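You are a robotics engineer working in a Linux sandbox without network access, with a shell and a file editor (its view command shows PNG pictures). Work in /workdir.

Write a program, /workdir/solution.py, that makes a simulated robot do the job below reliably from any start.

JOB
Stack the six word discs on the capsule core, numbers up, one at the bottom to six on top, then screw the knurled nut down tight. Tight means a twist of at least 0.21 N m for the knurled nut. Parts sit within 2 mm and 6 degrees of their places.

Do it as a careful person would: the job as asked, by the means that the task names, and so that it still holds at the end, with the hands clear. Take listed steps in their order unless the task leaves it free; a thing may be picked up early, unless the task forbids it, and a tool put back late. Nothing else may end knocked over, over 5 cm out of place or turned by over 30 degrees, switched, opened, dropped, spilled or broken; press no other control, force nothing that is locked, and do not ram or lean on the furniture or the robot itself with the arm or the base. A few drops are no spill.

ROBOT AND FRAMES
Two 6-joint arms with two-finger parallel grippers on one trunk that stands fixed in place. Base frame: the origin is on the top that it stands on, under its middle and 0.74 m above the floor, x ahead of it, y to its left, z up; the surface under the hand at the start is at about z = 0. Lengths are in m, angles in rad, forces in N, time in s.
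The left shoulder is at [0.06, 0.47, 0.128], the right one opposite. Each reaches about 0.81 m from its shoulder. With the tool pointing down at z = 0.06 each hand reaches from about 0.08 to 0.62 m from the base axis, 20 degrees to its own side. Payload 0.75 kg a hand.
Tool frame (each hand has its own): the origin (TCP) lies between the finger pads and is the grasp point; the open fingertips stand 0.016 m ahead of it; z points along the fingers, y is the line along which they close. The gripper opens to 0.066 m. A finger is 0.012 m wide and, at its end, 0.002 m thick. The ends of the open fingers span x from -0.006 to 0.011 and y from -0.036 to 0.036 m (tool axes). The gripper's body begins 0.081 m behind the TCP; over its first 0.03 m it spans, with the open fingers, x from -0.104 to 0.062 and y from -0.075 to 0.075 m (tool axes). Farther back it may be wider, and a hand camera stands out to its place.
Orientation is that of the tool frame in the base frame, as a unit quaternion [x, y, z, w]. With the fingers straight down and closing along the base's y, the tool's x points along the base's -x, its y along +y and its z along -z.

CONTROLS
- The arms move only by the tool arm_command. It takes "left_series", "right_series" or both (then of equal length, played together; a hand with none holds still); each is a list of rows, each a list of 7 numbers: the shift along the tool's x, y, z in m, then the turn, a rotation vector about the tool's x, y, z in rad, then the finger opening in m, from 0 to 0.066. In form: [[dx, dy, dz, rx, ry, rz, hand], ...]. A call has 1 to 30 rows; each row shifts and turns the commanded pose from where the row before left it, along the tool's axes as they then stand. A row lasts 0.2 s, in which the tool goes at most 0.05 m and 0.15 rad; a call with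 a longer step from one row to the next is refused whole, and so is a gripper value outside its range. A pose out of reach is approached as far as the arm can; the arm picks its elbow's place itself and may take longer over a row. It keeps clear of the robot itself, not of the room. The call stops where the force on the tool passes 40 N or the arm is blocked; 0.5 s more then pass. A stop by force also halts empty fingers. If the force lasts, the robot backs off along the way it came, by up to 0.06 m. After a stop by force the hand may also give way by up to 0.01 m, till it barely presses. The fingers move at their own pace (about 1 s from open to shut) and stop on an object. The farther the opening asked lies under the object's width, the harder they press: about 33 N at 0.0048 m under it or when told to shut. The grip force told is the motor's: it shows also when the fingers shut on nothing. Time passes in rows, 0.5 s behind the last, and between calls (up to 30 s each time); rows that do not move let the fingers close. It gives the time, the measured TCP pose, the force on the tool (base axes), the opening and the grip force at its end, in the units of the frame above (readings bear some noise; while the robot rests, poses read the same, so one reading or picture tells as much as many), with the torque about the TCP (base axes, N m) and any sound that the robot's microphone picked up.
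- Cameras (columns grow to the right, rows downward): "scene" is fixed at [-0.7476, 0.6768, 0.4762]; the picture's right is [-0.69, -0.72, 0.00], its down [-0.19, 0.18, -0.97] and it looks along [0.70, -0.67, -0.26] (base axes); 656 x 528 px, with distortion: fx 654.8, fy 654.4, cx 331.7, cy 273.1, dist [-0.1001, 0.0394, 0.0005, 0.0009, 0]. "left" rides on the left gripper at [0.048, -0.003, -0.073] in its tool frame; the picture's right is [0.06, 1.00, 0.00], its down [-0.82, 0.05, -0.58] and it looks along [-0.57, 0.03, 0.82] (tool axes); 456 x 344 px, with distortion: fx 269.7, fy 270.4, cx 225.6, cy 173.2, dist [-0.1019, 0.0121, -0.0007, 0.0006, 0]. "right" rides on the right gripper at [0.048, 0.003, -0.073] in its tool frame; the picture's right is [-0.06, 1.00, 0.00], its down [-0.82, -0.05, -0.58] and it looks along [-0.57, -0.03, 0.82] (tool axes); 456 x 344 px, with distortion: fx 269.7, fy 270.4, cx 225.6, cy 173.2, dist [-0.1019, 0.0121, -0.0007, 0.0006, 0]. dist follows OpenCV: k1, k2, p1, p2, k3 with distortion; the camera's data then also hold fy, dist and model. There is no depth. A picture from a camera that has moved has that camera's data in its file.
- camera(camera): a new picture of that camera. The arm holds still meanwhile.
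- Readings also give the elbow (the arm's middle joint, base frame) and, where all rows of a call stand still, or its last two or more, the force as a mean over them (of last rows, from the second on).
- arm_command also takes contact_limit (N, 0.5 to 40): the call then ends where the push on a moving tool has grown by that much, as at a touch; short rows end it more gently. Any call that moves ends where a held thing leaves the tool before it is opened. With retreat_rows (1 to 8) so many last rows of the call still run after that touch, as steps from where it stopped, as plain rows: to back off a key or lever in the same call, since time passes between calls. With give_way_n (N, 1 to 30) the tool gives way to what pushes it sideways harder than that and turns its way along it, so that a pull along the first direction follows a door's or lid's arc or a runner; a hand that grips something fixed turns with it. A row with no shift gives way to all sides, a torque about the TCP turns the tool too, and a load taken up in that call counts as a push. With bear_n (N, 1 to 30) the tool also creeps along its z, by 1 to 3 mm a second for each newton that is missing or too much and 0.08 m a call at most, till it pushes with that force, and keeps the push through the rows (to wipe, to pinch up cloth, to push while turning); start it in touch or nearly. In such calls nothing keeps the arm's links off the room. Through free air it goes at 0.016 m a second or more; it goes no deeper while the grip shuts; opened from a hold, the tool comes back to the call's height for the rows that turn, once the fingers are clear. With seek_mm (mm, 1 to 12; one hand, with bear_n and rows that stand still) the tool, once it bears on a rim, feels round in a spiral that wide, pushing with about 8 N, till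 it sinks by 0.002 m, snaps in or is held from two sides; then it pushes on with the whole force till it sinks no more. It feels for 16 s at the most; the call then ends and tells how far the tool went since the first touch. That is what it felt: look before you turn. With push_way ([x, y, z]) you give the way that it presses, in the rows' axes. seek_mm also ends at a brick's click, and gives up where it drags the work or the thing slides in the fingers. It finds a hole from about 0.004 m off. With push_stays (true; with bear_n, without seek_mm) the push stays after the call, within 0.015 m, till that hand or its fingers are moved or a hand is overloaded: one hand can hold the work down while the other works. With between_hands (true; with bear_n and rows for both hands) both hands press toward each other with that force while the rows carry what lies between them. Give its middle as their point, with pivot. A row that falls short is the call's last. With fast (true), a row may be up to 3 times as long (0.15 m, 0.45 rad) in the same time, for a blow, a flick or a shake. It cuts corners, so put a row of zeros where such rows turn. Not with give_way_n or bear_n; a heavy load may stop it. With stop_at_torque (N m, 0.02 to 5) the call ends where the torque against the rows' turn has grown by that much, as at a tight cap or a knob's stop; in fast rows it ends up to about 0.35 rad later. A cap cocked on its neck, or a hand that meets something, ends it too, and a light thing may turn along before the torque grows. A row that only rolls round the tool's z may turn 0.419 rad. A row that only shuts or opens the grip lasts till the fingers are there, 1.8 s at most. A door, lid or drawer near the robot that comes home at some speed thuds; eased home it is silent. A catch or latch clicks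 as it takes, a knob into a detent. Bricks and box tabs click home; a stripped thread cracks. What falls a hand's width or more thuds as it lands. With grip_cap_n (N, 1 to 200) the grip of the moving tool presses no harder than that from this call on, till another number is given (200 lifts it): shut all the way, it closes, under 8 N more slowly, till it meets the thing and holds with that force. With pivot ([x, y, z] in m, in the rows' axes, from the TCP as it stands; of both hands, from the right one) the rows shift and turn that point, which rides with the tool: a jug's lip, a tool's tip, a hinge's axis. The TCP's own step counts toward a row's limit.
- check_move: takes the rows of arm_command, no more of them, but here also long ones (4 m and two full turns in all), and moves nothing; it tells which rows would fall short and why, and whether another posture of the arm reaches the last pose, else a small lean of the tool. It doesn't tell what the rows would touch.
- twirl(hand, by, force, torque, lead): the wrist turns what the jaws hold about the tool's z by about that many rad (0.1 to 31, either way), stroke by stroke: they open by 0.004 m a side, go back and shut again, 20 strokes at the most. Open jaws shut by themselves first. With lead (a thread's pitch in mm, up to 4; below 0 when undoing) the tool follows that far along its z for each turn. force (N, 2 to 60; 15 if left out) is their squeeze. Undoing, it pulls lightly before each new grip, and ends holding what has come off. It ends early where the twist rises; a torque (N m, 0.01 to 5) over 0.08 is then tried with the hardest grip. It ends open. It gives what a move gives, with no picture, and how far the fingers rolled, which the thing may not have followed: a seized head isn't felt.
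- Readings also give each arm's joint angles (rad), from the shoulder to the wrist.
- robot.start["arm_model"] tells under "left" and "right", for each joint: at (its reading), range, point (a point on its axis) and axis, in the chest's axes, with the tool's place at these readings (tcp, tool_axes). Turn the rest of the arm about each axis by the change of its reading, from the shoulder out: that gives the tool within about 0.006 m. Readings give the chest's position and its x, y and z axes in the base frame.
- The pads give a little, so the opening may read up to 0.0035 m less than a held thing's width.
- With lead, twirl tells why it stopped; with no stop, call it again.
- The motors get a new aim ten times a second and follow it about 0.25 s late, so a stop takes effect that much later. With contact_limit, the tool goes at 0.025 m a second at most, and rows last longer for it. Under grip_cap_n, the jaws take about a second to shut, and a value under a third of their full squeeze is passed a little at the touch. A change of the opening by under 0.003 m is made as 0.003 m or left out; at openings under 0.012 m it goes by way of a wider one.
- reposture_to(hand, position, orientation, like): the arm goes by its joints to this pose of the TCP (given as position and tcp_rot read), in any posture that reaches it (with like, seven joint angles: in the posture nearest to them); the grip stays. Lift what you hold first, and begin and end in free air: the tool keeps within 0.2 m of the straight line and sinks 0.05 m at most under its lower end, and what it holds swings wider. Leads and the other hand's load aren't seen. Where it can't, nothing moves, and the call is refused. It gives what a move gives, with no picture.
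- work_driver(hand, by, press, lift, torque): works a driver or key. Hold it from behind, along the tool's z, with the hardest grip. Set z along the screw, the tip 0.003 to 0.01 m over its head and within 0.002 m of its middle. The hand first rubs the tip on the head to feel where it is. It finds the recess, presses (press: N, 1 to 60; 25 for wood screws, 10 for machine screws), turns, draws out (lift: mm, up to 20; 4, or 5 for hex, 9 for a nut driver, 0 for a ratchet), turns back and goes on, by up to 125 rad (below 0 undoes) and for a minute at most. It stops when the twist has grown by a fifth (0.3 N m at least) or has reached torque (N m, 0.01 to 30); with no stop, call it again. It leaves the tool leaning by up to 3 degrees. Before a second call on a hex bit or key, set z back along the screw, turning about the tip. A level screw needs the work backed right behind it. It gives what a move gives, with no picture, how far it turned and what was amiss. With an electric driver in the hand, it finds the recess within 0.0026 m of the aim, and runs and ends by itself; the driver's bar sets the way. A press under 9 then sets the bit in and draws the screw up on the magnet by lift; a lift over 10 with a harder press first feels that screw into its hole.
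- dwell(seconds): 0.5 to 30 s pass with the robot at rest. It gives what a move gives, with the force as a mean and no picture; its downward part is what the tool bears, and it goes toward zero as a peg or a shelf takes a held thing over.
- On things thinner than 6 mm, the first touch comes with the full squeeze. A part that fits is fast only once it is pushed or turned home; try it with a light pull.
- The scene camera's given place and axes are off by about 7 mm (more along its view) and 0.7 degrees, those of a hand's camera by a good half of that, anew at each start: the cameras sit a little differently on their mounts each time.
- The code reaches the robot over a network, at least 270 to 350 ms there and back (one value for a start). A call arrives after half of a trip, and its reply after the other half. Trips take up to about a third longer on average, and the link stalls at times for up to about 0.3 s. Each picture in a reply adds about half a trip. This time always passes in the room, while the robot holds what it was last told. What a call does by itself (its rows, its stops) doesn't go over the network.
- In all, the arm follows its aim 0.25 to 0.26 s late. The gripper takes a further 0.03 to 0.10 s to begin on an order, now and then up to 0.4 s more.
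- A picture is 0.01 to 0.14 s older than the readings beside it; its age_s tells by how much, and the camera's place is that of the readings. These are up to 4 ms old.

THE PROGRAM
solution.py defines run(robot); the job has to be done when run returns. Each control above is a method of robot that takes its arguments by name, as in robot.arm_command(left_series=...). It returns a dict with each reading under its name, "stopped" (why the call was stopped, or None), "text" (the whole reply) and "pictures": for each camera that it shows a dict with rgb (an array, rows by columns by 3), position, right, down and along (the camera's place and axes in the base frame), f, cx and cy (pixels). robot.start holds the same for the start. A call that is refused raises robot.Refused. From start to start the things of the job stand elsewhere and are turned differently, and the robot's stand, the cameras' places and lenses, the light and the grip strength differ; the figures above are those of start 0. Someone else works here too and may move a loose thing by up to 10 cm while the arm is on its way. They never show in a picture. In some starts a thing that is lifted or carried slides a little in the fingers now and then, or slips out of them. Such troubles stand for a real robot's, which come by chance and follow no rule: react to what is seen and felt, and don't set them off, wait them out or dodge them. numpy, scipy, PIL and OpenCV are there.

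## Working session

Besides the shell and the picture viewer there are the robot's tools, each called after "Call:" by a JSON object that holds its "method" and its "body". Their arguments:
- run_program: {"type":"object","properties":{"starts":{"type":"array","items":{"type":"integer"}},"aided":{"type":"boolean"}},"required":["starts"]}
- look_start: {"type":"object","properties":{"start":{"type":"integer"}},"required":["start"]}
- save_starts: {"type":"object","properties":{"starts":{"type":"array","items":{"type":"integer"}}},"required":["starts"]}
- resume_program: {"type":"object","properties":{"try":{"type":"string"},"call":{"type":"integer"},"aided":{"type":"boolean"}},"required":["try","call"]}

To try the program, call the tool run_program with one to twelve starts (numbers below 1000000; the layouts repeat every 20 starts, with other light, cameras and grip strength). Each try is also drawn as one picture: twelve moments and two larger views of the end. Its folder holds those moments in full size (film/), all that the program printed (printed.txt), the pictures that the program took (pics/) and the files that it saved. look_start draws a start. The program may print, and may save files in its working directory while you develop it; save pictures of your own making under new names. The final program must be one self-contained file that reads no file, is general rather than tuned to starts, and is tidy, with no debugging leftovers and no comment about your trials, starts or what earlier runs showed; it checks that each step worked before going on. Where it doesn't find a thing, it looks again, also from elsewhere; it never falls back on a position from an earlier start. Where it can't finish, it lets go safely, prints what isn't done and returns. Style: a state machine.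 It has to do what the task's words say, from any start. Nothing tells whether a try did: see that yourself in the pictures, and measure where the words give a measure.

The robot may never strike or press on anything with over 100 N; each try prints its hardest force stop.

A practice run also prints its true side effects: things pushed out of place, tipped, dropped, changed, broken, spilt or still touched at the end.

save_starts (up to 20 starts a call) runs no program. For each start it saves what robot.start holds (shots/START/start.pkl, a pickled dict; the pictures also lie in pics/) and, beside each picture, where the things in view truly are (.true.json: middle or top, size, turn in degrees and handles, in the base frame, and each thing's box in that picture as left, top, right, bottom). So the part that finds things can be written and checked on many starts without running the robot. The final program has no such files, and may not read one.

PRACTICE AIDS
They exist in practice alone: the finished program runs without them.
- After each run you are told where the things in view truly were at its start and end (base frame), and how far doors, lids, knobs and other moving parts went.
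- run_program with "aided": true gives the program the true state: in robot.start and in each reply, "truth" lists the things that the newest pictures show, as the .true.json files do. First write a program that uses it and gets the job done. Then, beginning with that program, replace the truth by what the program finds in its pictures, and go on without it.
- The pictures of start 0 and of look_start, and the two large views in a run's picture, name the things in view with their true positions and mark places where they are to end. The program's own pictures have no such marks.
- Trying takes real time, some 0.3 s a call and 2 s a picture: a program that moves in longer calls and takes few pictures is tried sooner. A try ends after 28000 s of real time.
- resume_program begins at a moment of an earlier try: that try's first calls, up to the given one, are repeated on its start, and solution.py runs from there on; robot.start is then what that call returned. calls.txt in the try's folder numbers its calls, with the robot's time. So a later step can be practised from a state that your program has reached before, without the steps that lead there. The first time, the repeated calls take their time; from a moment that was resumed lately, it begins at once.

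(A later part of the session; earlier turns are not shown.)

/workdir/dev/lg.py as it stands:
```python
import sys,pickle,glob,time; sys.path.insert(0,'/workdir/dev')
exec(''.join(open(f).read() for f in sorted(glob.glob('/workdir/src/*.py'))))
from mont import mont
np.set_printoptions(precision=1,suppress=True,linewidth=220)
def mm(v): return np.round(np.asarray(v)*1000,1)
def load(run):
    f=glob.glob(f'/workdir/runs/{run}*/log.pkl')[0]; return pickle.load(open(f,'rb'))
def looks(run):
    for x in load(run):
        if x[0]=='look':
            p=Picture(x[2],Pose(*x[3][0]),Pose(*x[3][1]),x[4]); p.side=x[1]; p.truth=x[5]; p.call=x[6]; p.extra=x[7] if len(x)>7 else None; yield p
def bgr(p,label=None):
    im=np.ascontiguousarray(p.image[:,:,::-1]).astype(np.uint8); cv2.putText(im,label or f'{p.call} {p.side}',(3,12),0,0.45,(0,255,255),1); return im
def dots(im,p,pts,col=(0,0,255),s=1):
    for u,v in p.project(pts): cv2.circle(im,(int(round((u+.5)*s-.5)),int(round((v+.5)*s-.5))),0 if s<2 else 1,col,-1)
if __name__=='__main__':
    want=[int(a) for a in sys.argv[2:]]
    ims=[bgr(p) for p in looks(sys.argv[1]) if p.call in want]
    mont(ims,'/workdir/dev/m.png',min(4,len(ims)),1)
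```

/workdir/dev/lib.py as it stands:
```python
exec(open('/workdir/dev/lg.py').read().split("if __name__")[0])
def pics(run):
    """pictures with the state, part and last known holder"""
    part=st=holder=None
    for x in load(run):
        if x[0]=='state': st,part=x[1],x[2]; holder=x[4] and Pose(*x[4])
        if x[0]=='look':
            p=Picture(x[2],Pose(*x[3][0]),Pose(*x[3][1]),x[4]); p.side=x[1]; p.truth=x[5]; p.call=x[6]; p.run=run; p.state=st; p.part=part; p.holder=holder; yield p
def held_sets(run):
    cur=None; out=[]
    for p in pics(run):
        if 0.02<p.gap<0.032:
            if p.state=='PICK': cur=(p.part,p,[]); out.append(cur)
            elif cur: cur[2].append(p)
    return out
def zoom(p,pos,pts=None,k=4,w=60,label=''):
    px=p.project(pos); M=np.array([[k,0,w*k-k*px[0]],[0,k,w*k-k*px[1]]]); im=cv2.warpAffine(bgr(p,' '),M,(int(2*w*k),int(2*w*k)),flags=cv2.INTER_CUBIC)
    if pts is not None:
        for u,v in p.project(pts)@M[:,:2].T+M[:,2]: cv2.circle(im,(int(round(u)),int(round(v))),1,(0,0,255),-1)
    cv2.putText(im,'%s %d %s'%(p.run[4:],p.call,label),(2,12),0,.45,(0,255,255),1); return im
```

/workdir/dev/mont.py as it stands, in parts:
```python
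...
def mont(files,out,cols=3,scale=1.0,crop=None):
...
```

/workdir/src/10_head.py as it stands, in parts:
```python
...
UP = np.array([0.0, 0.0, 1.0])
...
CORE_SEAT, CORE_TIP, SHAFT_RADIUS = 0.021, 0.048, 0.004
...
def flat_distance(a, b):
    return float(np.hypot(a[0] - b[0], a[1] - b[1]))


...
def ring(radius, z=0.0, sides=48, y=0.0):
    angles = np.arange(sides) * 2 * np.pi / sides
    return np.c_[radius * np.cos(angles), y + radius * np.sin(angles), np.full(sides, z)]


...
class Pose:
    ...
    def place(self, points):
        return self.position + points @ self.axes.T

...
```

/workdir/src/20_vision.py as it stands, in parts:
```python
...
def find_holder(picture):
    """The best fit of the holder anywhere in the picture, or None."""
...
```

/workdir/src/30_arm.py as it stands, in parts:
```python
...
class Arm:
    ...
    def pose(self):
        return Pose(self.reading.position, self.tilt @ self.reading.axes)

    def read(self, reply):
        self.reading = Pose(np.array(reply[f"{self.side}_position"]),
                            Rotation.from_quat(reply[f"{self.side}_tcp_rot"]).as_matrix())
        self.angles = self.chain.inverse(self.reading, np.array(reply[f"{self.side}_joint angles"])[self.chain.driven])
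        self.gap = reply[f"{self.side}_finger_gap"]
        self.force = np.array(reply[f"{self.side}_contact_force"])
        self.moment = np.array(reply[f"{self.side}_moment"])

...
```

View /workdir/dev/m.png

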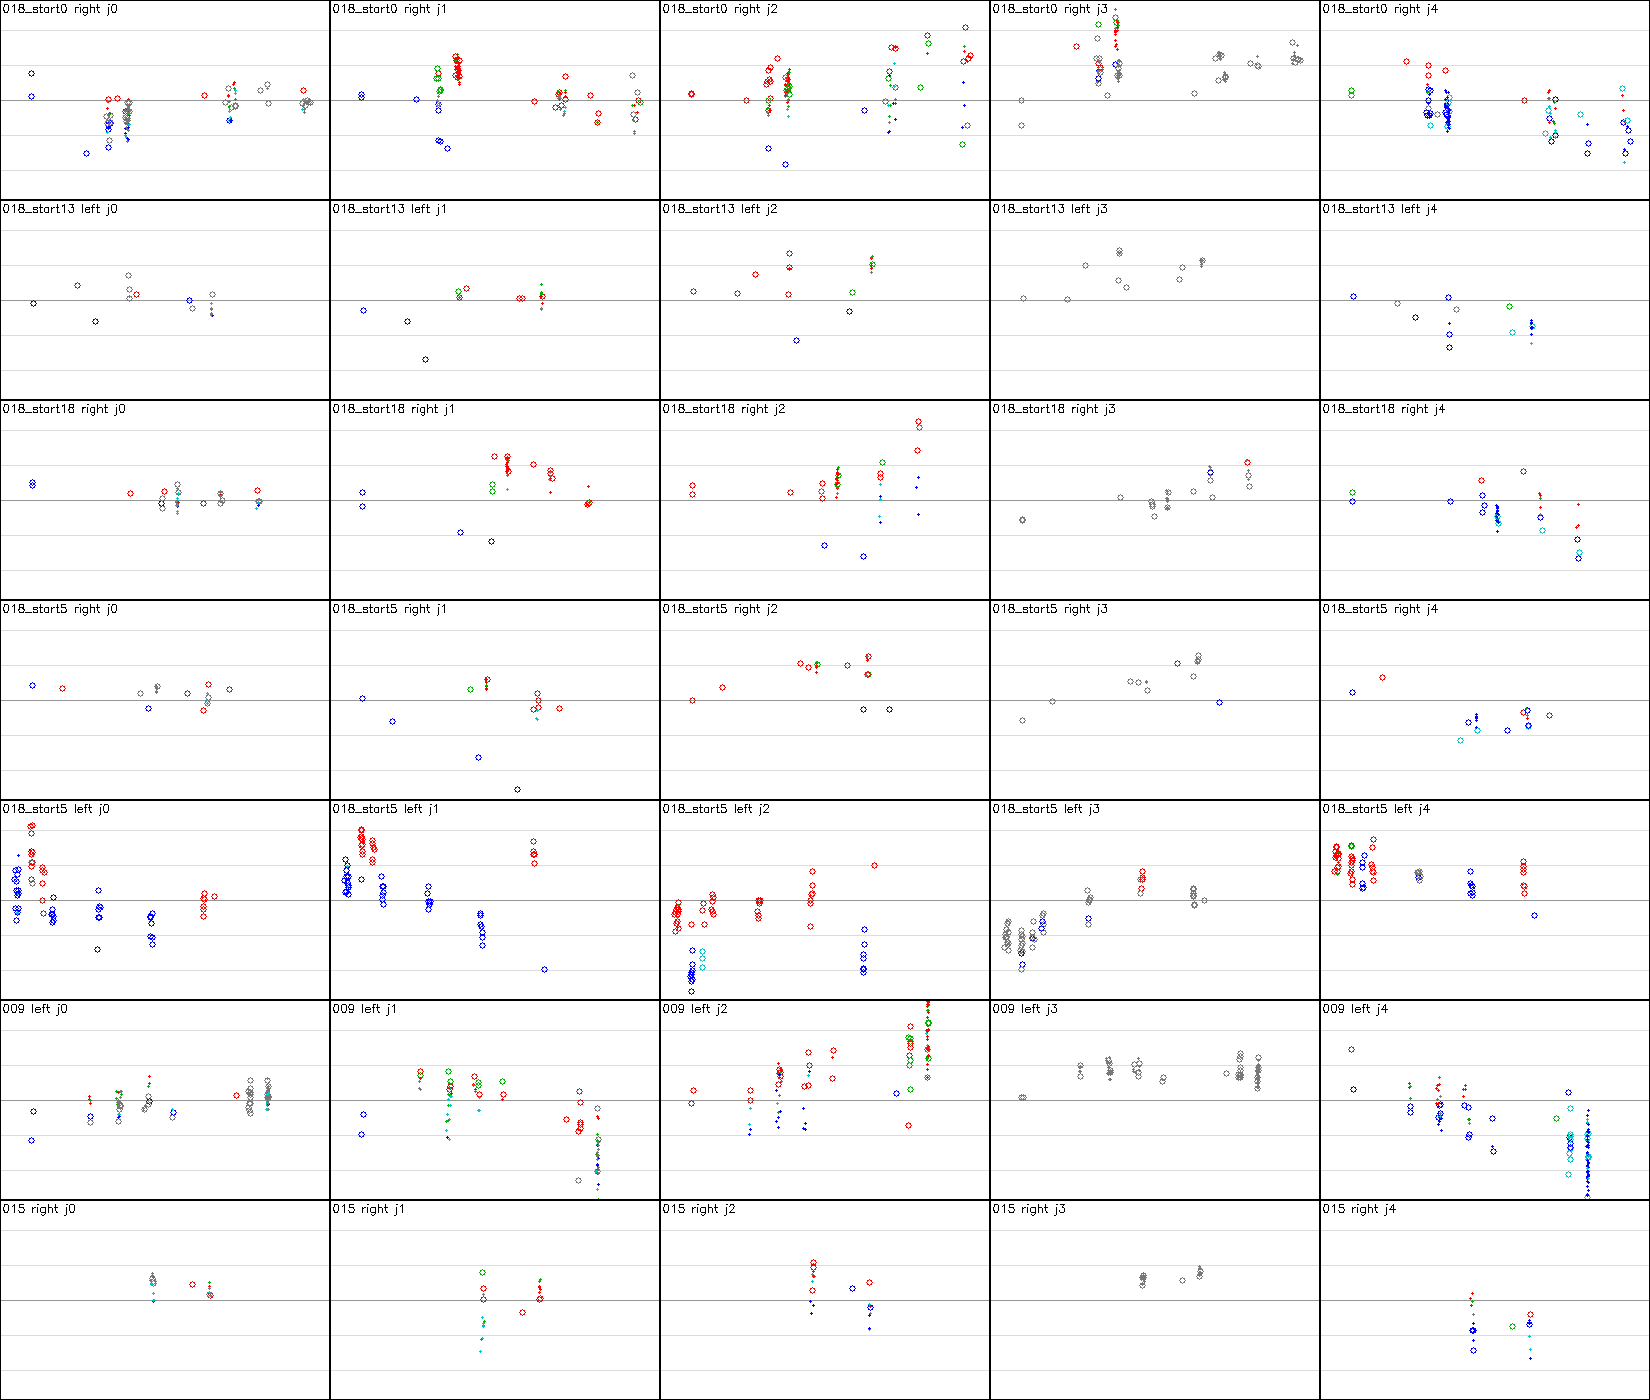

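```bash
cd /workdir; for r in 0 13 18; do echo start $r; awk '/== THREAD_DISC/{f=1} /== INSPECT/{f=0} f' runs/018_start$r/printed.txt | grep -v "holder s" | awk '/  e \[/{match($0,/e \[[^]]*\]/); s=substr($0,RSTART+3,RLENGTH-4); n=split(s,a," "); if(a[3]>2.5) next} {print}' | cut -c1-110; done
```

```text
start 0
== THREAD_DISC part 1 [30] t 60.8 cpu 6
   [34]     e [-0.4 -1.1  1.7] F [-0.9 -1.3  2.1]
   [35]     e [ 0.  -0.2 -1.2] F [-0.3 -2.1  1.6]
   [36]     e [ 0.3  0.2 -2.6] F [0.1 0.1 2.6]
   [37]     e [ 0.3  0.9 -3.4] F [ 0.1 -0.1  4.1]
   [38]     e [ 0.6  1.4 -5. ] F [0.1 1.3 2.7]
   [38]     e [ 0.6  1.4 -5. ] F [0.1 1.3 2.7]
   [40] held s0.83 v0.71 [2.3 0.  7.7] ax [0.9 0.7]
   [40]     e [  0.6   0.6 -19.9] F [-1.1 -0.1  3. ]
   [41] grip 66 gap 66.1 force 0.0 at [ 182.7 -140.8   38.1]
== THREAD_DISC part 2 [61] t 101.3 cpu 8
   [68]     e [0.6 0.2 1.9] F [0.8 1.3 3.4]
   [69]     e [0.5 0.2 0.4] F [0.1 0.6 4.7]
   [70]     e [ 0.2 -0.5 -1.5] F [0.8 0.9 2.3]
   [71]     e [ 0.  -0.4 -4.2] F [-0.1  1.5  2.5]
   [72]     e [ 0.2 -0.5 -5.7] F [0.7 0.8 2.4]
   [72]     e [ 0.2 -0.5 -5.7] F [0.7 0.8 2.4]
   [74] held s0.82 v0.73 [ 2.6 -0.1  9.9] ax [0.7 0. ]
   [74]     e [  0.4   0.1 -18.1] F [0.2 1.4 2.8]
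   [75] grip 66 gap 65.8 force 0.0 at [ 182.3 -140.9   42.4]
== THREAD_DISC part 3 [93] t 143.5 cpu 9
   [98]     e [ 0.7 -0.4  1. ] F [0.4 1.  3. ]
   [99]     e [ 0.9  0.2 -1.2] F [0.9 1.1 2.5]
   [100]     e [ 0.8 -0.4 -2.4] F [1.1 0.6 3. ]
   [101]     e [ 0.7 -0.2 -4.8] F [0.9 1.5 4.2]
   [102]     e [ 0.8  0.  -7.2] F [0.8 1.3 2.8]
   [102]     e [ 0.8  0.  -7.2] F [0.8 1.3 2.8]
   [104] held s0.88 v0.76 [ 3.7  0.  10.6] ax [-15.    1.2]
   [104]     e [  0.5  -0.3 -14.5] F [0.7 1.  3.3]
   [105] grip 66 gap 65.5 force 0.1 at [ 182.1 -143.5   48.1]
== THREAD_DISC part 4 [128] t 189.1 cpu 11
   [133]     e [ 0.5 -0.4  1.4] F [0.8 1.2 2.7]
   [134]     e [ 0.5 -0.1  0.1] F [0.7 0.4 3.2]
   [135]     e [ 0.6 -0.5 -2. ] F [1.2 1.7 3. ]
   [136]     e [ 0.5 -0.2 -4. ] F [0.4 0.9 2.4]
   [137]     e [ 0.3 -0.5 -5.8] F [0.2 1.4 2.7]
   [137]     e [ 0.3 -0.5 -5.8] F [0.2 1.4 2.7]
   [139] held s0.88 v0.74 [ 0.5 -0.   8.4] ax [-17.7  -0.2]
   [139]     e [  0.4   0.5 -11.1] F [ 0.1 -0.1  4.4]
   [140] grip 66 gap 66.1 force 0.1 at [ 182.1 -146.4   48.8]
== THREAD_DISC part 5 [169] t 243.2 cpu 14
   [175]     e [-0.4 -0.1  0.8] F [1.1 1.5 2.5]
   [176]     e [-0.  -0.4 -0.7] F [0.1 0.  5.2]
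   !![177] arm_command: stopped in row 2 (right hand): it sank and bears again, or is held from two sides; the
   [177] seek [[0.0013, -0.0003, -0.0133]] F [0.  1.  3.2]
   [177]     e [  1.1  -0.4 -14.1] F [0.  1.  3.2]
   [177]     e [  1.1  -0.4 -14.1] F [0.  1.  3.2]
   [179] held s0.82 v0.74 [ 3.3 -0.2  9.7] ax [ 3.6 -3.5]
   [179]     e [  0.3  -0.6 -12.3] F [0.2 1.7 2. ]
   [180] grip 66 gap 65.8 force 0.1 at [ 179.5 -139.3   47.8]
== THREAD_DISC part 6 [222] t 325.7 cpu 20
   [227]     e [ 0.1 -0.5  1.6] F [ 0.6 -0.4  2.8]
   [228]     e [0.4 0.3 0.1] F [-0.8 -0.8  5.1]
   !![229] arm_command: stopped in row 2 (right hand): it sank and bears again, or is held from two sides; the
   [229] seek [[-0.0012, -0.0006, -0.0115]] F [1.1 1.8 4. ]
   [229]     e [ -0.7  -0.3 -11.8] F [1.1 1.8 4. ]
   [229]     e [ -0.7  -0.3 -11.8] F [1.1 1.8 4. ]
   [231] held s0.80 v0.74 [ 4.2 -0.  12.1] ax [-2.  1.]
   [231]     e [ -0.1  -0.1 -10.4] F [0.7 1.4 3. ]
   [232] grip 66 gap 66.1 force 0.1 at [ 181.5 -139.8   52.7]
start 13
== THREAD_DISC part 1 [27] t 45.7 cpu 5
   [33]     e [ 0.3 -0.3  2.4] F [ 0.8 -0.9  3.8]
   [34]     e [0.1 0.1 0.7] F [ 0.7 -1.   3.4]
   [35]     e [0.1 0.1 0.5] F [-0.9  1.6  7.7]
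   !![36] arm_command: stopped in row 2 (left hand): it sank and bears again, or is held from two sides; the c
   [36] seek [[-0.0012, 0.0022, -0.0234]] F [ 0.8 -2.8  3.9]
   [36]     e [ -1.1   2.1 -22.9] F [ 0.8 -2.8  3.9]
   [36]     e [ -1.1   2.1 -22.9] F [ 0.8 -2.8  3.9]
   [38] held s0.73 v0.73 [ 3.4  0.1 10. ] ax [ 5.4 -0.9]
   [38]     e [ -0.2   0.9 -23.7] F [ 2.2 -2.2  2.4]
   [39] grip 66 gap 66.1 force 0.0 at [284.1  48.3  37.5]
== THREAD_DISC part 2 [54] t 86.4 cpu 7
   [60]     e [ 0.2 -0.6  0.9] F [-0.2 -0.9  2.5]
   [61]     e [ 0.1 -0.2 -1.1] F [-0.1 -1.5  3.6]
   [62]     e [ 0.2 -0.3 -2.9] F [ 0.1 -1.   3.7]
   [63]     e [ 0.1 -0.1 -5.2] F [-0.6  0.6  3. ]
   [63]     e [ 0.1 -0.1 -5.2] F [-0.6  0.6  3. ]
   [65] held s0.78 v0.74 [2.2 0.  9.1] ax [6.8 0.8]
   [65]     e [  0.6  -0.5 -19. ] F [-0.7 -0.7  3.2]
   [66] grip 66 gap 65.8 force 0.0 at [287.1  48.8  39.7]
== THREAD_DISC part 3 [80] t 121.5 cpu 9
   [85]     e [0.8 0.9 2.4] F [ 1.1 -1.6  2.9]
   [86]     e [1.2 0.3 1.8] F [0.9 0.9 2.2]
   [87]     e [ 1.2 -0.7  0.7] F [ 0.5 -1.   2.6]
   [88]     e [ 0.3  0.8 -1.6] F [ 1.  -2.6  2.2]
   [89]     e [ 0.3  0.2 -2.2] F [ 2.  -0.8  3.2]
   [90]     e [-0.2  0.3 -3.4] F [ 0.4 -1.2  1.7]
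   [91]     e [-1.   1.1 -5.9] F [0.2 0.8 2.2]
   [91]     e [-1.   1.1 -5.9] F [0.2 0.8 2.2]
   [93] held s0.83 v0.74 [3.5 0.  8.8] ax [ 3.7 -0.7]
   [93]     e [ -0.1   0.6 -12.2] F [ 1.6 -0.5  2.7]
   [94] grip 66 gap 65.5 force 0.0 at [286.6  48.4  46.5]
== THREAD_DISC part 4 [108] t 157.0 cpu 11
   [114]     e [ 0.8 -0.5  2.1] F [-2.7  5.7  1.1]
   [115]     e [ 1.9 -2.4  1.6] F [ 0.8 -1.4  2.7]
   [116]     e [ 1.7 -2.1  0.8] F [ 3.9 -7.6  6.9]
   !![117] arm_command: stopped in row 2 (left hand): it sank and bears again, or is held from two sides; the 
   [117] seek [[-0.0031, 0.0044, -0.0133]] F [-2.2  4.2 -1.4]
   [117]     e [ -1.2   2.5 -12.6] F [-2.2  4.2 -1.4]
   [117]     e [ -1.2   2.5 -12.6] F [-2.2  4.2 -1.4]
   [119] held s0.82 v0.71 [3.5 0.2 5.7] ax [-7.7  1.1]
   [119]     e [ -0.7   2.5 -10.4] F [-1.7  4.7 -1. ]
   [120] grip 66 gap 66.1 force 0.0 at [286.1  49.5  46.5]
== THREAD_DISC part 5 [139] t 207.3 cpu 14
   [147]     e [0.6 0.2 1. ] F [0.5 0.  2.4]
   [148]     e [ 0.2  0.7 -0.9] F [ 0.4 -1.3  4.2]
   [149]     e [-0.4  0.7 -2.9] F [0.1 0.1 3.1]
   [150]     e [-0.1  0.1 -5. ] F [ 0.5 -1.2  2.1]
   [151]     e [-0.   0.1 -6.7] F [ 1.5 -0.2  3.5]
   [151]     e [-0.   0.1 -6.7] F [ 1.5 -0.2  3.5]
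   [153] held s0.79 v0.72 [3.1 0.1 7.3] ax [ 2.7 -0.2]
   [153]     e [ 0.3  0.7 -8.2] F [-0.5 -0.9  3.2]
   [154] grip 66 gap 65.8 force 0.0 at [287.   48.4  48.4]
== THREAD_DISC part 6 [168] t 243.2 cpu 16
   [173]     e [0.7 0.  1.3] F [0.2 0.8 2. ]
   [174]     e [ 1.1 -0.7  0.3] F [ 1.2 -2.3  2.7]
   [175]     e [ 1.  -0.6  0. ] F [ 3.8 -5.2  8.8]
   !![176] arm_command: stopped in row 2 (left hand): it sank and bears again, or is held from two sides; the 
   [176] seek [[-0.0008, 0.0013, -0.008]] F [ 1.7 -1.7  3.6]
   [176]     e [ 0.2  0.6 -8.1] F [ 1.7 -1.7  3.6]
   [176]     e [ 0.2  0.6 -8.1] F [ 1.7 -1.7  3.6]
   [178] held s0.73 v0.73 [3.1 0.  9.7] ax [ 7.6 -0.6]
   [178]     e [ 0.7 -0.  -8.8] F [ 0.1 -1.   1.7]
   [179] grip 66 gap 66.1 force 0.0 at [286.4  47.8  51.9]
start 18
== THREAD_DISC part 1 [32] t 63.2 cpu 5
   [39]     e [-0.   0.   0.9] F [0.7 1.7 3. ]
   [40]     e [-0.4 -0.4 -1.2] F [1.1 0.5 2.8]
   [41]     e [-0.2 -0.3 -2.7] F [0.1 1.5 2.2]
   [42]     e [-0.2 -0.2 -5.1] F [0.5 0.6 3.9]
   [42]     e [-0.2 -0.2 -5.1] F [0.5 0.6 3.9]
   [44] held s0.73 v0.73 [ 3.3 -0.1  9.8] ax [ 0.2 -0.2]
   [44]     e [ -0.3  -0.7 -20.5] F [-0.2  1.1  2.5]
   [45] grip 66 gap 66.0 force 0.1 at [ 333.5 -143.8   41.6]
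== THREAD_DISC part 2 [63] t 103.6 cpu 7
   [70]     e [ 0.9 -0.1  0.4] F [-0.1  1.5  2.2]
   [71]     e [1.  0.1 0.3] F [1.3 1.5 9.8]
   !![72] arm_command: stopped in row 2 (right hand): it sank and bears again, or is held from two sides; the 
   [72] seek [[-0.0008, -0.0012, -0.0205]] F [-0.2  0.   5.3]
   [72]     e [  0.1  -0.9 -20.2] F [-0.2  0.   5.3]
   [72]     e [  0.1  -0.9 -20.2] F [-0.2  0.   5.3]
   [74] held s0.80 v0.74 [ 3.  -0.1  9.1] ax [ 2.8 -0.5]
   [74]     e [  0.5  -0.7 -20. ] F [0.4 0.9 3.2]
   [75] grip 66 gap 65.6 force 0.0 at [ 334.7 -143.4   41.8]
== THREAD_DISC part 3 [89] t 153.1 cpu 8
   [95]     e [-0.8  0.4  1.2] F [-0.2 -0.4  2.8]
   [96]     e [-0.   1.1 -0.4] F [ 0.7 -0.5  4.1]
   [97]     e [-0.1  1.1 -0.4] F [2.8 2.9 7.6]
   !![98] arm_command: stopped in row 2 (right hand): it sank and bears again, or is held from two sides; the 
   [98] seek [[-0.0002, -0.0023, -0.0142]] F [ 0.4 -0.3  2.1]
   [98]     e [ -0.1  -1.3 -14.6] F [ 0.4 -0.3  2.1]
   [98]     e [ -0.1  -1.3 -14.6] F [ 0.4 -0.3  2.1]
   [100] held s0.87 v0.74 [ 1.4 -0.1  7. ] ax [-11.   -0.4]
   [100]     e [ -0.1  -1.1 -14. ] F [-0.1  0.8  1.4]
   [101] grip 66 gap 66.0 force 0.1 at [ 334.6 -147.3   46.1]
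== THREAD_DISC part 4 [118] t 199.4 cpu 10
   [123]     e [-0.  -0.1  1.3] F [1.3 0.8 2.9]
   [124]     e [ 0.4  0.2 -0.3] F [-0.3 -0.5  4.9]
   [125]     e [ 0.6  0.9 -0.4] F [ 1.9 -0.2 10.9]
   !![126] arm_command: stopped in row 2 (right hand): it sank and bears again, or is held from two sides; the
   [126] seek [[-0.0011, -0.0028, -0.0141]] F [0.3 0.2 3.1]
   [126]     e [ -0.3  -1.8 -14.3] F [0.3 0.2 3.1]
   [126]     e [ -0.3  -1.8 -14.3] F [0.3 0.2 3.1]
   [128] held s0.92 v0.73 [ 2.7 -0.1 10. ] ax [-12.7   0. ]
   [128]     e [  0.1  -1.1 -14.2] F [0.6 0.9 1.9]
   [129] grip 66 gap 66.0 force 0.0 at [ 335.3 -146.6   49.2]
== THREAD_DISC part 5 [143] t 241.5 cpu 12
   [149]     e [-0.1  0.3  1.2] F [1.1 0.3 2.8]
   [150]     e [-0.2  0.3 -0.4] F [0.1 0.4 3.1]
   [151]     e [-0.3 -0.3 -2.2] F [1.  0.8 2.7]
   [152]     e [-0.2 -0.3 -4.4] F [0.9 0.2 3.2]
   [153]     e [ 0.1 -0.3 -6.2] F [0.9 1.1 2.7]
   [153]     e [ 0.1 -0.3 -6.2] F [0.9 1.1 2.7]
   [155] held s0.88 v0.72 [ 3.8 -0.1  7.3] ax [ 4.  -0.4]
   [155]     e [-0.1 -1.1 -8.5] F [-0.2  0.7  3.5]
   [156] grip 66 gap 65.8 force 0.0 at [ 334.2 -143.2   50.5]
== THREAD_DISC part 6 [178] t 290.6 cpu 14
   [185]     e [ 0.8 -0.2  1.3] F [0.3 0.1 3. ]
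   [186]     e [ 0.9 -0.1  0. ] F [1.  2.  7.4]
   !![187] arm_command: stopped in row 2 (right hand): it sank and bears again, or is held from two sides; the
   [187] seek [[-0.0001, -0.0005, -0.0092]] F [-0.6  0.   1. ]
   [187]     e [-0.  -0.6 -9.7] F [-0.6  0.   1. ]
   [187]     e [-0.  -0.6 -9.7] F [-0.6  0.   1. ]
   [189] held s0.75 v0.74 [3.9 0.1 9.9] ax [1.4 2.2]
   [189]     e [ 0.4 -0.2 -9.4] F [-0.9 -0.9  0.3]
   [190] grip 66 gap 65.8 force 0.1 at [ 334.6 -140.4   52.7]
```

```bash
cd /workdir; cat shots/0/pics/*right*.true.json 2>/dev/null | head -c 3000; ls shots/0 shots/0/pics
```

```text
{"time_s": 0.0, "things": [{"name": "word disc", "centre": [0.131, 0.087, 0.019], "size": [0.03, 0.03, 0.003], "yaw": -76.0, "tilt": 0, "foot_top_z": [0.017, 0.02]}, {"name": "word disc", "centre": [0.189, 0.025, 0.019], "size": [0.03, 0.03, 0.003], "yaw": -94.0, "tilt": 0, "foot_top_z": [0.017, 0.02]}, {"name": "word disc", "centre": [0.134, 0.147, 0.019], "size": [0.03, 0.03, 0.003], "yaw": -85.0, "tilt": 0, "foot_top_z": [0.017, 0.02]}, {"name": "word disc", "centre": [0.194, 0.145, 0.019], "size": [0.03, 0.03, 0.003], "yaw": -112.0, "tilt": 0, "foot_top_z": [0.017, 0.02]}, {"name": "word disc", "centre": [0.129, 0.027, 0.019], "size": [0.03, 0.03, 0.003], "yaw": -67.0, "tilt": 0, "foot_top_z": [0.017, 0.02]}, {"name": "word disc", "centre": [0.191, 0.085, 0.019], "size": [0.03, 0.03, 0.003], "yaw": -103.0, "tilt": 0, "foot_top_z": [0.017, 0.02]}, {"name": "knurled nut", "centre": [0.052, -0.247, 0.007], "size": [0.028, 0.028, 0.014], "yaw": 82.0, "tilt": 0, "foot_top_z": [0.0, 0.014]}, {"name": "capsule leaflet", "centre": [0.381, -0.201, 0.133], "size": [0.42, 0.193, 0.265], "yaw": -85.0, "tilt": 0, "foot_top_z": [0.0, 0.265], "box": [-7, 10, 459, 349]}, {"name":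 "capsule core", "centre": [0.185, -0.15, 0.028], "size": [0.027, 0.031, 0.04], "yaw": -90.0, "tilt": 0, "foot_top_z": [0.008, 0.048]}, {"name": "disc stand", "centre": [0.161, 0.086, 0.01], "size": [0.176, 0.112, 0.02], "yaw": -92.0, "tilt": 0, "foot_top_z": [0.0, 0.02]}]}shots/0:
pics
start.pkl

shots/0/pics:
000_left.json
000_left.png
000_left.true.json
000_right.json
000_right.png
000_right.true.json
000_scene.json
000_scene.png
000_scene.true.json
```

```bash
cd /workdir; cat > dev/v1.py <<'E'
exec(open("/workdir/dev/lib.py").read())
ims=[]
for run in sys.argv[1:]:
    for part,p0,ps in held_sets(run):
        if part not in(1,4): continue
        for p in ps[:3]:
            ims.append(zoom(p,p.tool.place(np.array([0.003,0,0.018])),k=2,w=100,label='%s %d'%(p.state,part)))
mont(ims,'/workdir/dev/m.png',3,1)
E
python dev/v1.py 018_start0 018_start18
```

```text
(no output)
```

View /workdir/dev/m.png

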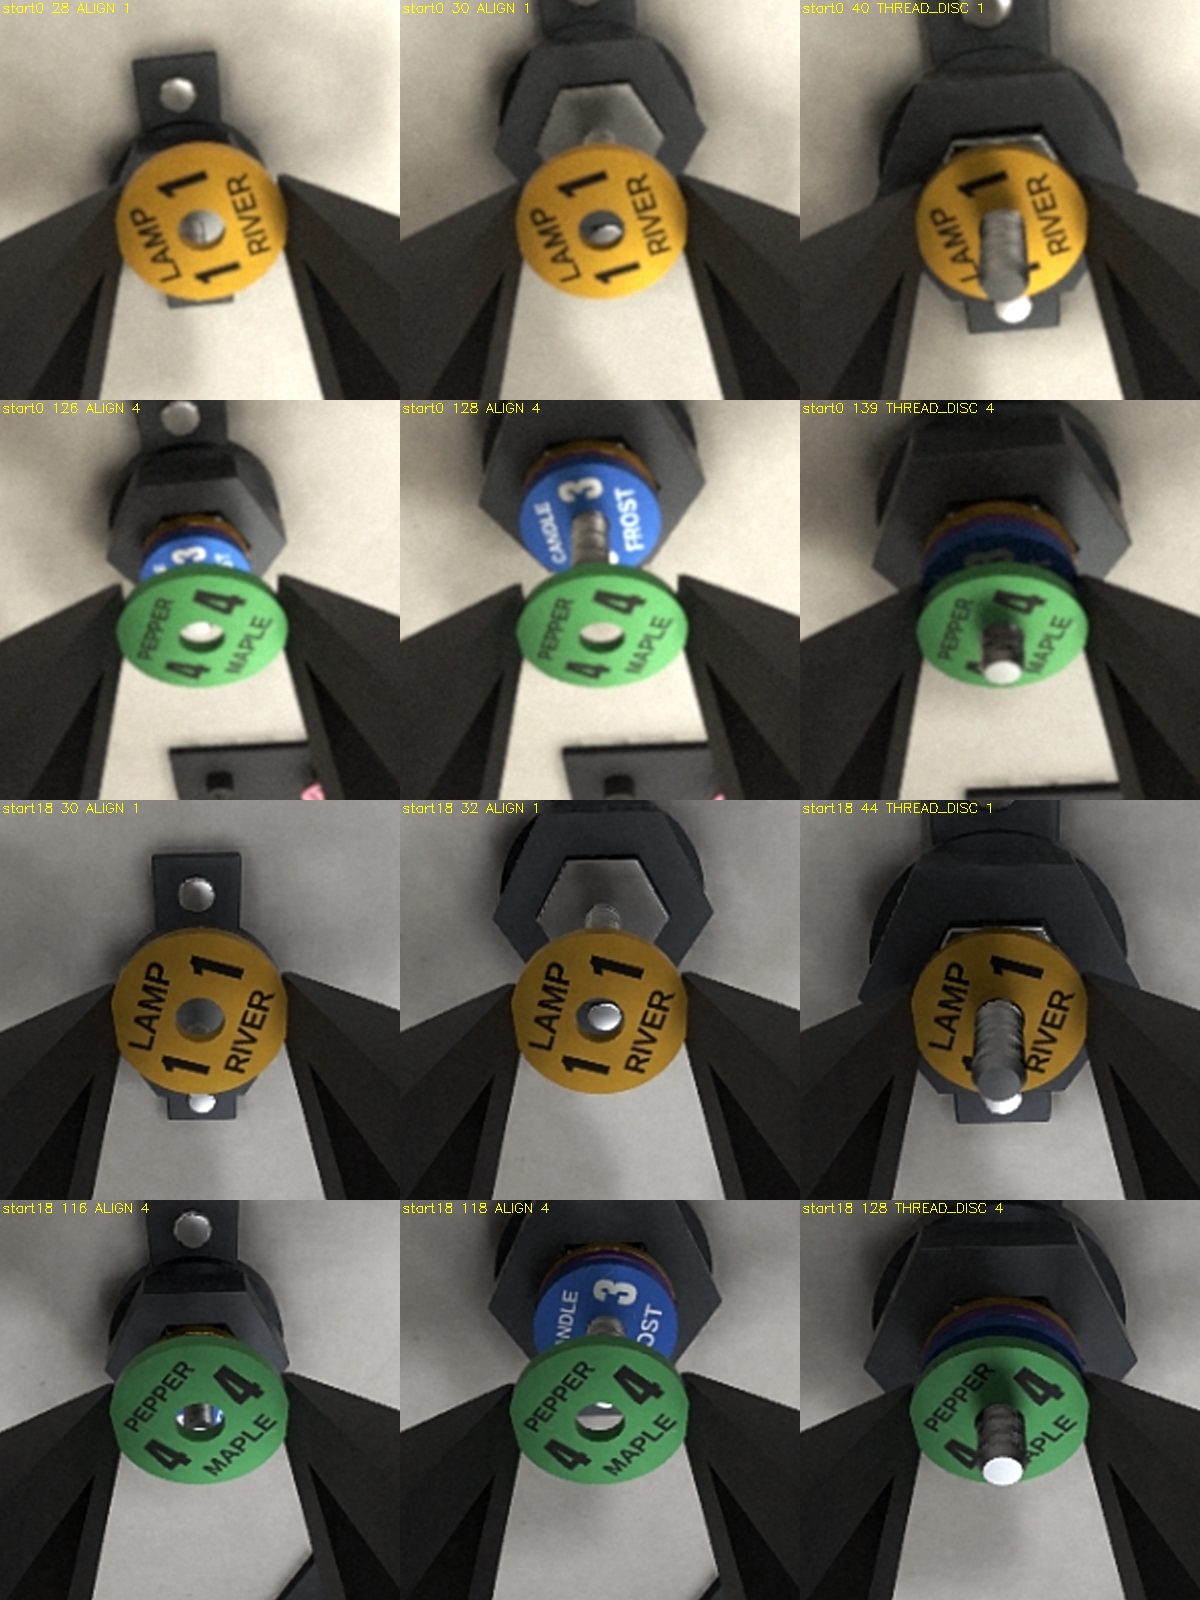

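```bash
cd /workdir; cat dev/h2.py dev/h3.py; python dev/h2.py 018_start0 018_start18 018_start13 018_start5 | cut -c1-250
```

```text
exec(open("/workdir/dev/lib.py").read())
runs=sys.argv[1:]; D=[]
def score(p,part,pose): return search_part(p,part,pose,p.fingers,0,0).support
for run in runs:
    P=list(pics(run))
    for part,p,later in held_sets(run):
        if part==NUT: continue
        pre=P[[q.call for q in P].index(p.call)-1]
        f0=fit_part(pre,part,upright(pre.tool.place(DISC_HOLD)),pre.fingers,.004,.004,.05)
        line='%s %d pre s%.2f %s'%(run[4:],part,f0.support,np.degrees(f0.pose.axes[:2,2]))
        best=fit_part(p,part,f0.pose,p.fingers,.003,.003,.05)
        ref=p.tool.relative(best.pose); line+=' ref s%.2f %s %s |'%(best.support,mm(ref.position),np.degrees(best.pose.axes[:2,2]))
        for q in later[:4]:
            if q.state!='ALIGN': continue
            f=fit_part(q,part,q.tool.carry(ref),q.fingers,.003,.003,.05); h=q.tool.relative(f.pose); d=np.r_[mm(h.position-ref.position),np.degrees(h.axes[:2,2]-ref.axes[:2,2])]; D.append(d)
            line+=' s%.2f %s'%(f.support,d[[0,2,3]])
            alt=[fit_part(q,part,Pose(f.pose.position,turn(q.tool.axes[:,1]*t)@f.pose.axes),q.fingers,.003,.003,.005) for t in(-.16,-.08,0,.08,.16)]
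            line+='('+' '.join('%.0f/%.0f'%(100*a.support,100*score(q,part,a.pose)) for a in alt)+')'
        print(line)
D=np.array(D); np.set_printoptions(precision=2); print('median abs',np.median(abs(D),0),'p90',np.percentile(abs(D),90,axis=0),'median',np.median(D,0))
exec(open("/workdir/dev/lib.py").read())
# raw tilt of the hand against its readings, and holder position, per picture near the core
for run in sys.argv[1:]:
    L=load(run); last={}; read={}
    for x in L:
        if x[0]=='arm_command': last=x[2]
        if x[0]=='look' and last: read[x[6]]=Rotation.from_quat(last[x[1]+'_tcp_rot']).as_matrix()
    core=[np.array(t['centre'])*[1,1,0] for t in L[0][1]['truth'] if t['name']=='capsule core']
    print(run,core)
    for p in pics(run):
        if p.holder is None or flat_distance(p.tool.position,p.holder.position)>.05 or p.tool.position[2]>.15: continue
        covers=[p.holder.place(prism(DISC_RADIUS,CORE_SEAT,CORE_SEAT+.003*min(p.part,6)))]
        if p.gap<.035: covers.append(p.tool.place(prism(.017,.005,.02 if p.part==NUT else .014))+p.tool.axes[:,0]*.0025)
        elif p.part==NUT: covers.append(p.holder.place(prism(.015,.04,.061)))
        f=fit_holder(p,p.holder,covers,(.03,.03,.05),.01); f=fit_holder(p,f.pose,covers,(.03,.03,.05),0)
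        ax=read[p.call]@p.tool.axes.T@f.pose.axes[:,2]
        # holder position by the raw readings
        raw=Pose(p.tool.position,read[p.call]).carry(p.tool.relative(f.pose))
        print('%3d %-11s %s p%d s%.2f v%.2f z%3.0f raw axis %s foot %s tip %s'%(p.call,p.state,p.side[0],p.part,f.support,f.visible,p.tool.position[2]*1000,np.degrees(ax[:2]),mm(raw.position),mm(raw.place(UP*CORE_TIP))))
start0 1 pre s0.81 [-0.2 -0.4] ref s0.78 [ 2.4 -0.   7.5] [-0.5 -0.6] | s0.78 [-0.1  0.4  0.4](68/82 73/83 77/86 71/84 55/74) s0.88 [-0.4  0.8 -0.2](64/71 80/77 88/79 73/75 49/63)
start0 2 pre s0.84 [-0.2 -0.1] ref s0.79 [ 2.3  0.  10.5] [-0.8 -0.9] | s0.86 [ 0.1 -0.1 -1.2](67/73 75/74 86/77 80/77 57/71) s0.73 [-0.   0.3 -0.4](65/76 69/78 73/78 64/75 55/72)
start0 3 pre s0.86 [-0.3 -0. ] ref s0.49 [2.9 0.1 7.9] [-0.4 -0. ] | s0.95 [0.5 3.2 0.4](54/80 85/89 95/91 58/79 55/80) s1.00 [0.5 3.2 0.6](49/79 87/93 100/94 79/91 54/81)
start0 4 pre s0.92 [ 0.4 -0.1] ref s0.90 [ 0.3 -0.   8.7] [-0.3 -0.6] | s0.95 [-0.3  0.5  0.1](45/84 75/95 95/97 58/80 59/85) s0.99 [-0.3  0.5  0. ](44/79 79/92 99/95 57/77 60/81)
start0 5 pre s0.85 [ 1.9 -0.2] ref s0.86 [ 2.8 -0.1 10.2] [ 1.9 -0.4] | s0.75 [ 0.   0.1 -0. ](66/81 67/76 75/83 76/83 55/76) s0.86 [ 0.1 -0.  -0.8](66/70 69/70 87/74 80/72 52/63) s0.74 [ 0.1  0.1 -0.8](68/78 68/76 74/83 78/81 51/71) s0.84 [ 0.1 -0. 
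start0 6 pre s0.86 [-0.4 -0.7] ref s0.57 [ 0.9  0.  11. ] [-1.  1.] | s0.77 [ 1.8 -1.8 -0. ](57/76 64/76 76/73 48/70 49/65) s0.85 [ 1.7 -1.6  0.8](63/76 79/77 87/79 77/79 50/66) s0.86 [ 1.7 -1.7  0.9](60/77 80/78 86/78 76/76 53/64) s0.88 [ 1.4 -1.1  
start0 6 pre s0.87 [ 0.3 -0.5] ref s0.87 [ 4.1  0.  12.3] [-0.1 -0.3] | s0.80 [ 0.1 -0.1  0.1](66/82 72/82 81/83 70/79 44/69) s0.90 [-0.2  0.4  0.1](61/68 87/76 89/78 83/76 57/70)
start18 1 pre s0.93 [ 0.4 -1.1] ref s0.89 [ 3.  -0.1 10.4] [ 0.7 -1. ] | s0.88 [-0.1  0.2  0.3](75/84 76/84 88/86 85/83 54/76) s0.82 [ 0.   0.  -0.3](65/82 79/85 83/86 79/84 50/74)
start18 2 pre s0.90 [ 0.1 -0.7] ref s0.89 [ 2.1 -0.1  9.7] [ 0. -1.] | s0.91 [-0.1  0.2  0.1](64/83 90/90 91/92 91/89 50/71) s0.88 [-0.   0.1 -0. ](75/82 72/84 87/85 84/82 47/71)
start18 3 pre s0.90 [ 0.5 -0.7] ref s0.94 [ 1.5 -0.1  6.8] [ 0.5 -0.5] | s0.96 [-0.1  0.2  0.1](49/76 81/85 96/91 85/87 42/74) s1.00 [-0.1  0.3  0.2](49/77 84/93 100/96 85/93 41/76)
start18 4 pre s0.91 [-0.3 -0.5] ref s0.91 [ 2.9 -0.1  9.7] [ 0.3 -0.2] | s0.91 [ 0.  -0.  -0.1](55/76 85/80 90/85 80/79 43/66) s0.96 [-0.1  0.2  0.1](52/76 88/93 96/95 83/90 63/80)
start18 5 pre s0.93 [-0.4 -0.8] ref s0.91 [ 2.9 -0.1  7.9] [ 0.3 -0.8] | s0.81 [ 0.1 -0.1 -0. ](66/83 78/88 83/87 82/85 48/72) s0.88 [ 0.1 -0.1 -0.2](70/83 79/83 88/86 86/83 46/71)
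start18 6 pre s0.93 [-0.1 -0.7] ref s0.93 [ 3.5 -0.1 10.5] [-0.3 -0.6] | s0.80 [ 0.1 -0.1 -0.7](62/85 70/81 80/81 77/80 60/72) s0.89 [ 0.1 -0.1 -0.4](65/77 75/80 89/86 81/83 52/72) s0.86 [0.  0.1 0.1](66/87 65/84 85/88 75/83 53/72) s0.63 [ 0.9 -0.6  
start13 1 pre s0.93 [-0.4  0.4] ref s0.93 [3.  0.1 9.6] [-0.6  0.4] | s0.91 [ 0.  -0.  -0.3](64/83 84/89 91/89 87/86 53/75) s0.93 [-0.   0.1 -0.3](73/84 86/89 93/91 88/89 51/79)
start13 2 pre s0.93 [-0.3  0.5] ref s0.90 [2.  0.1 7.9] [-0.2  0.5] | s0.90 [-0.1  0.3  0.3](65/78 91/83 90/84 84/83 57/75) s0.95 [-0.1  0.1 -0.2](70/80 92/83 95/85 85/82 54/72)
start13 3 pre s0.91 [-0.2  0.2] ref s0.86 [2.8 0.  9. ] [-0.6  0.2] | s0.89 [-0.   0.1 -0.1](67/77 86/85 88/82 85/80 53/72) s0.90 [ 0.  -0.1 -0.6](68/75 87/80 89/82 88/79 58/72)
start13 4 pre s0.94 [-0.1  0.2] ref s0.92 [2.2 0.1 8.6] [-0.3  0.1] | s0.92 [-0.1  0.2  0.2](70/79 91/84 92/84 87/81 63/72) s0.90 [-0.   0.1 -0.1](68/74 91/81 90/82 83/78 60/73)
start13 5 pre s0.95 [-0.5  0.4] ref s0.94 [2.1 0.1 8.1] [-0.2  0.5] | s0.82 [ 0.  -0.  -0.2](71/83 75/86 82/87 75/83 59/79) s0.92 [ 0.1 -0.2 -0.6](75/86 74/86 92/91 88/90 50/76) s0.88 [-0.1  0.3  0.3](61/80 88/91 88/91 89/88 56/75) s0.91 [ 0.  -0.  -
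start13 6 pre s0.97 [-0.1  0.3] ref s0.95 [3.1 0.1 8.6] [-0.2  0.2] | s0.90 [-0.   0.1  0.1](62/80 78/84 90/87 79/83 61/72) s0.92 [-0.   0.1 -0.2](68/78 77/84 92/88 86/85 55/73)
start5 1 pre s0.91 [0.6 0.2] ref s0.90 [ 1.7 -0.1  7.7] [ 0.4 -0.2] | s0.94 [ 0.   0.  -0.3](73/84 90/91 94/93 86/91 45/75) s0.90 [-0.   0.1 -0.7](71/81 87/86 89/88 82/85 50/70)
median abs [0.1  0.   0.1  0.26 0.18] p90 [0.62 0.   1.25 0.84 0.37] median [ 0.    0.    0.1  -0.05  0.08]
```

```bash
cd /workdir; cat > dev/v2.py <<'E'
exec(open("/workdir/dev/lib.py").read())
ims=[]
for run in sys.argv[1:]:
    n=0
    for p in pics(run):
        if p.holder is None or p.gap<.06 or flat_distance(p.tool.position,p.holder.position)>.05 or not .1<p.tool.position[2]<.15: continue
        f=find_holder(p)
        if not f: continue
        n+=1
        if n>8: break
        ims.append(zoom(p,f.pose.place(UP*(CORE_TIP-.008)),f.pose.place(ring(.0036,CORE_TIP,8)),k=5,w=22,label='%d'%p.part))
mont(ims,'/workdir/dev/m.png',8,1)
E
python dev/v2.py 018_start0 018_start18 018_start13 018_start5 017 009
```

```text
(no output)
```

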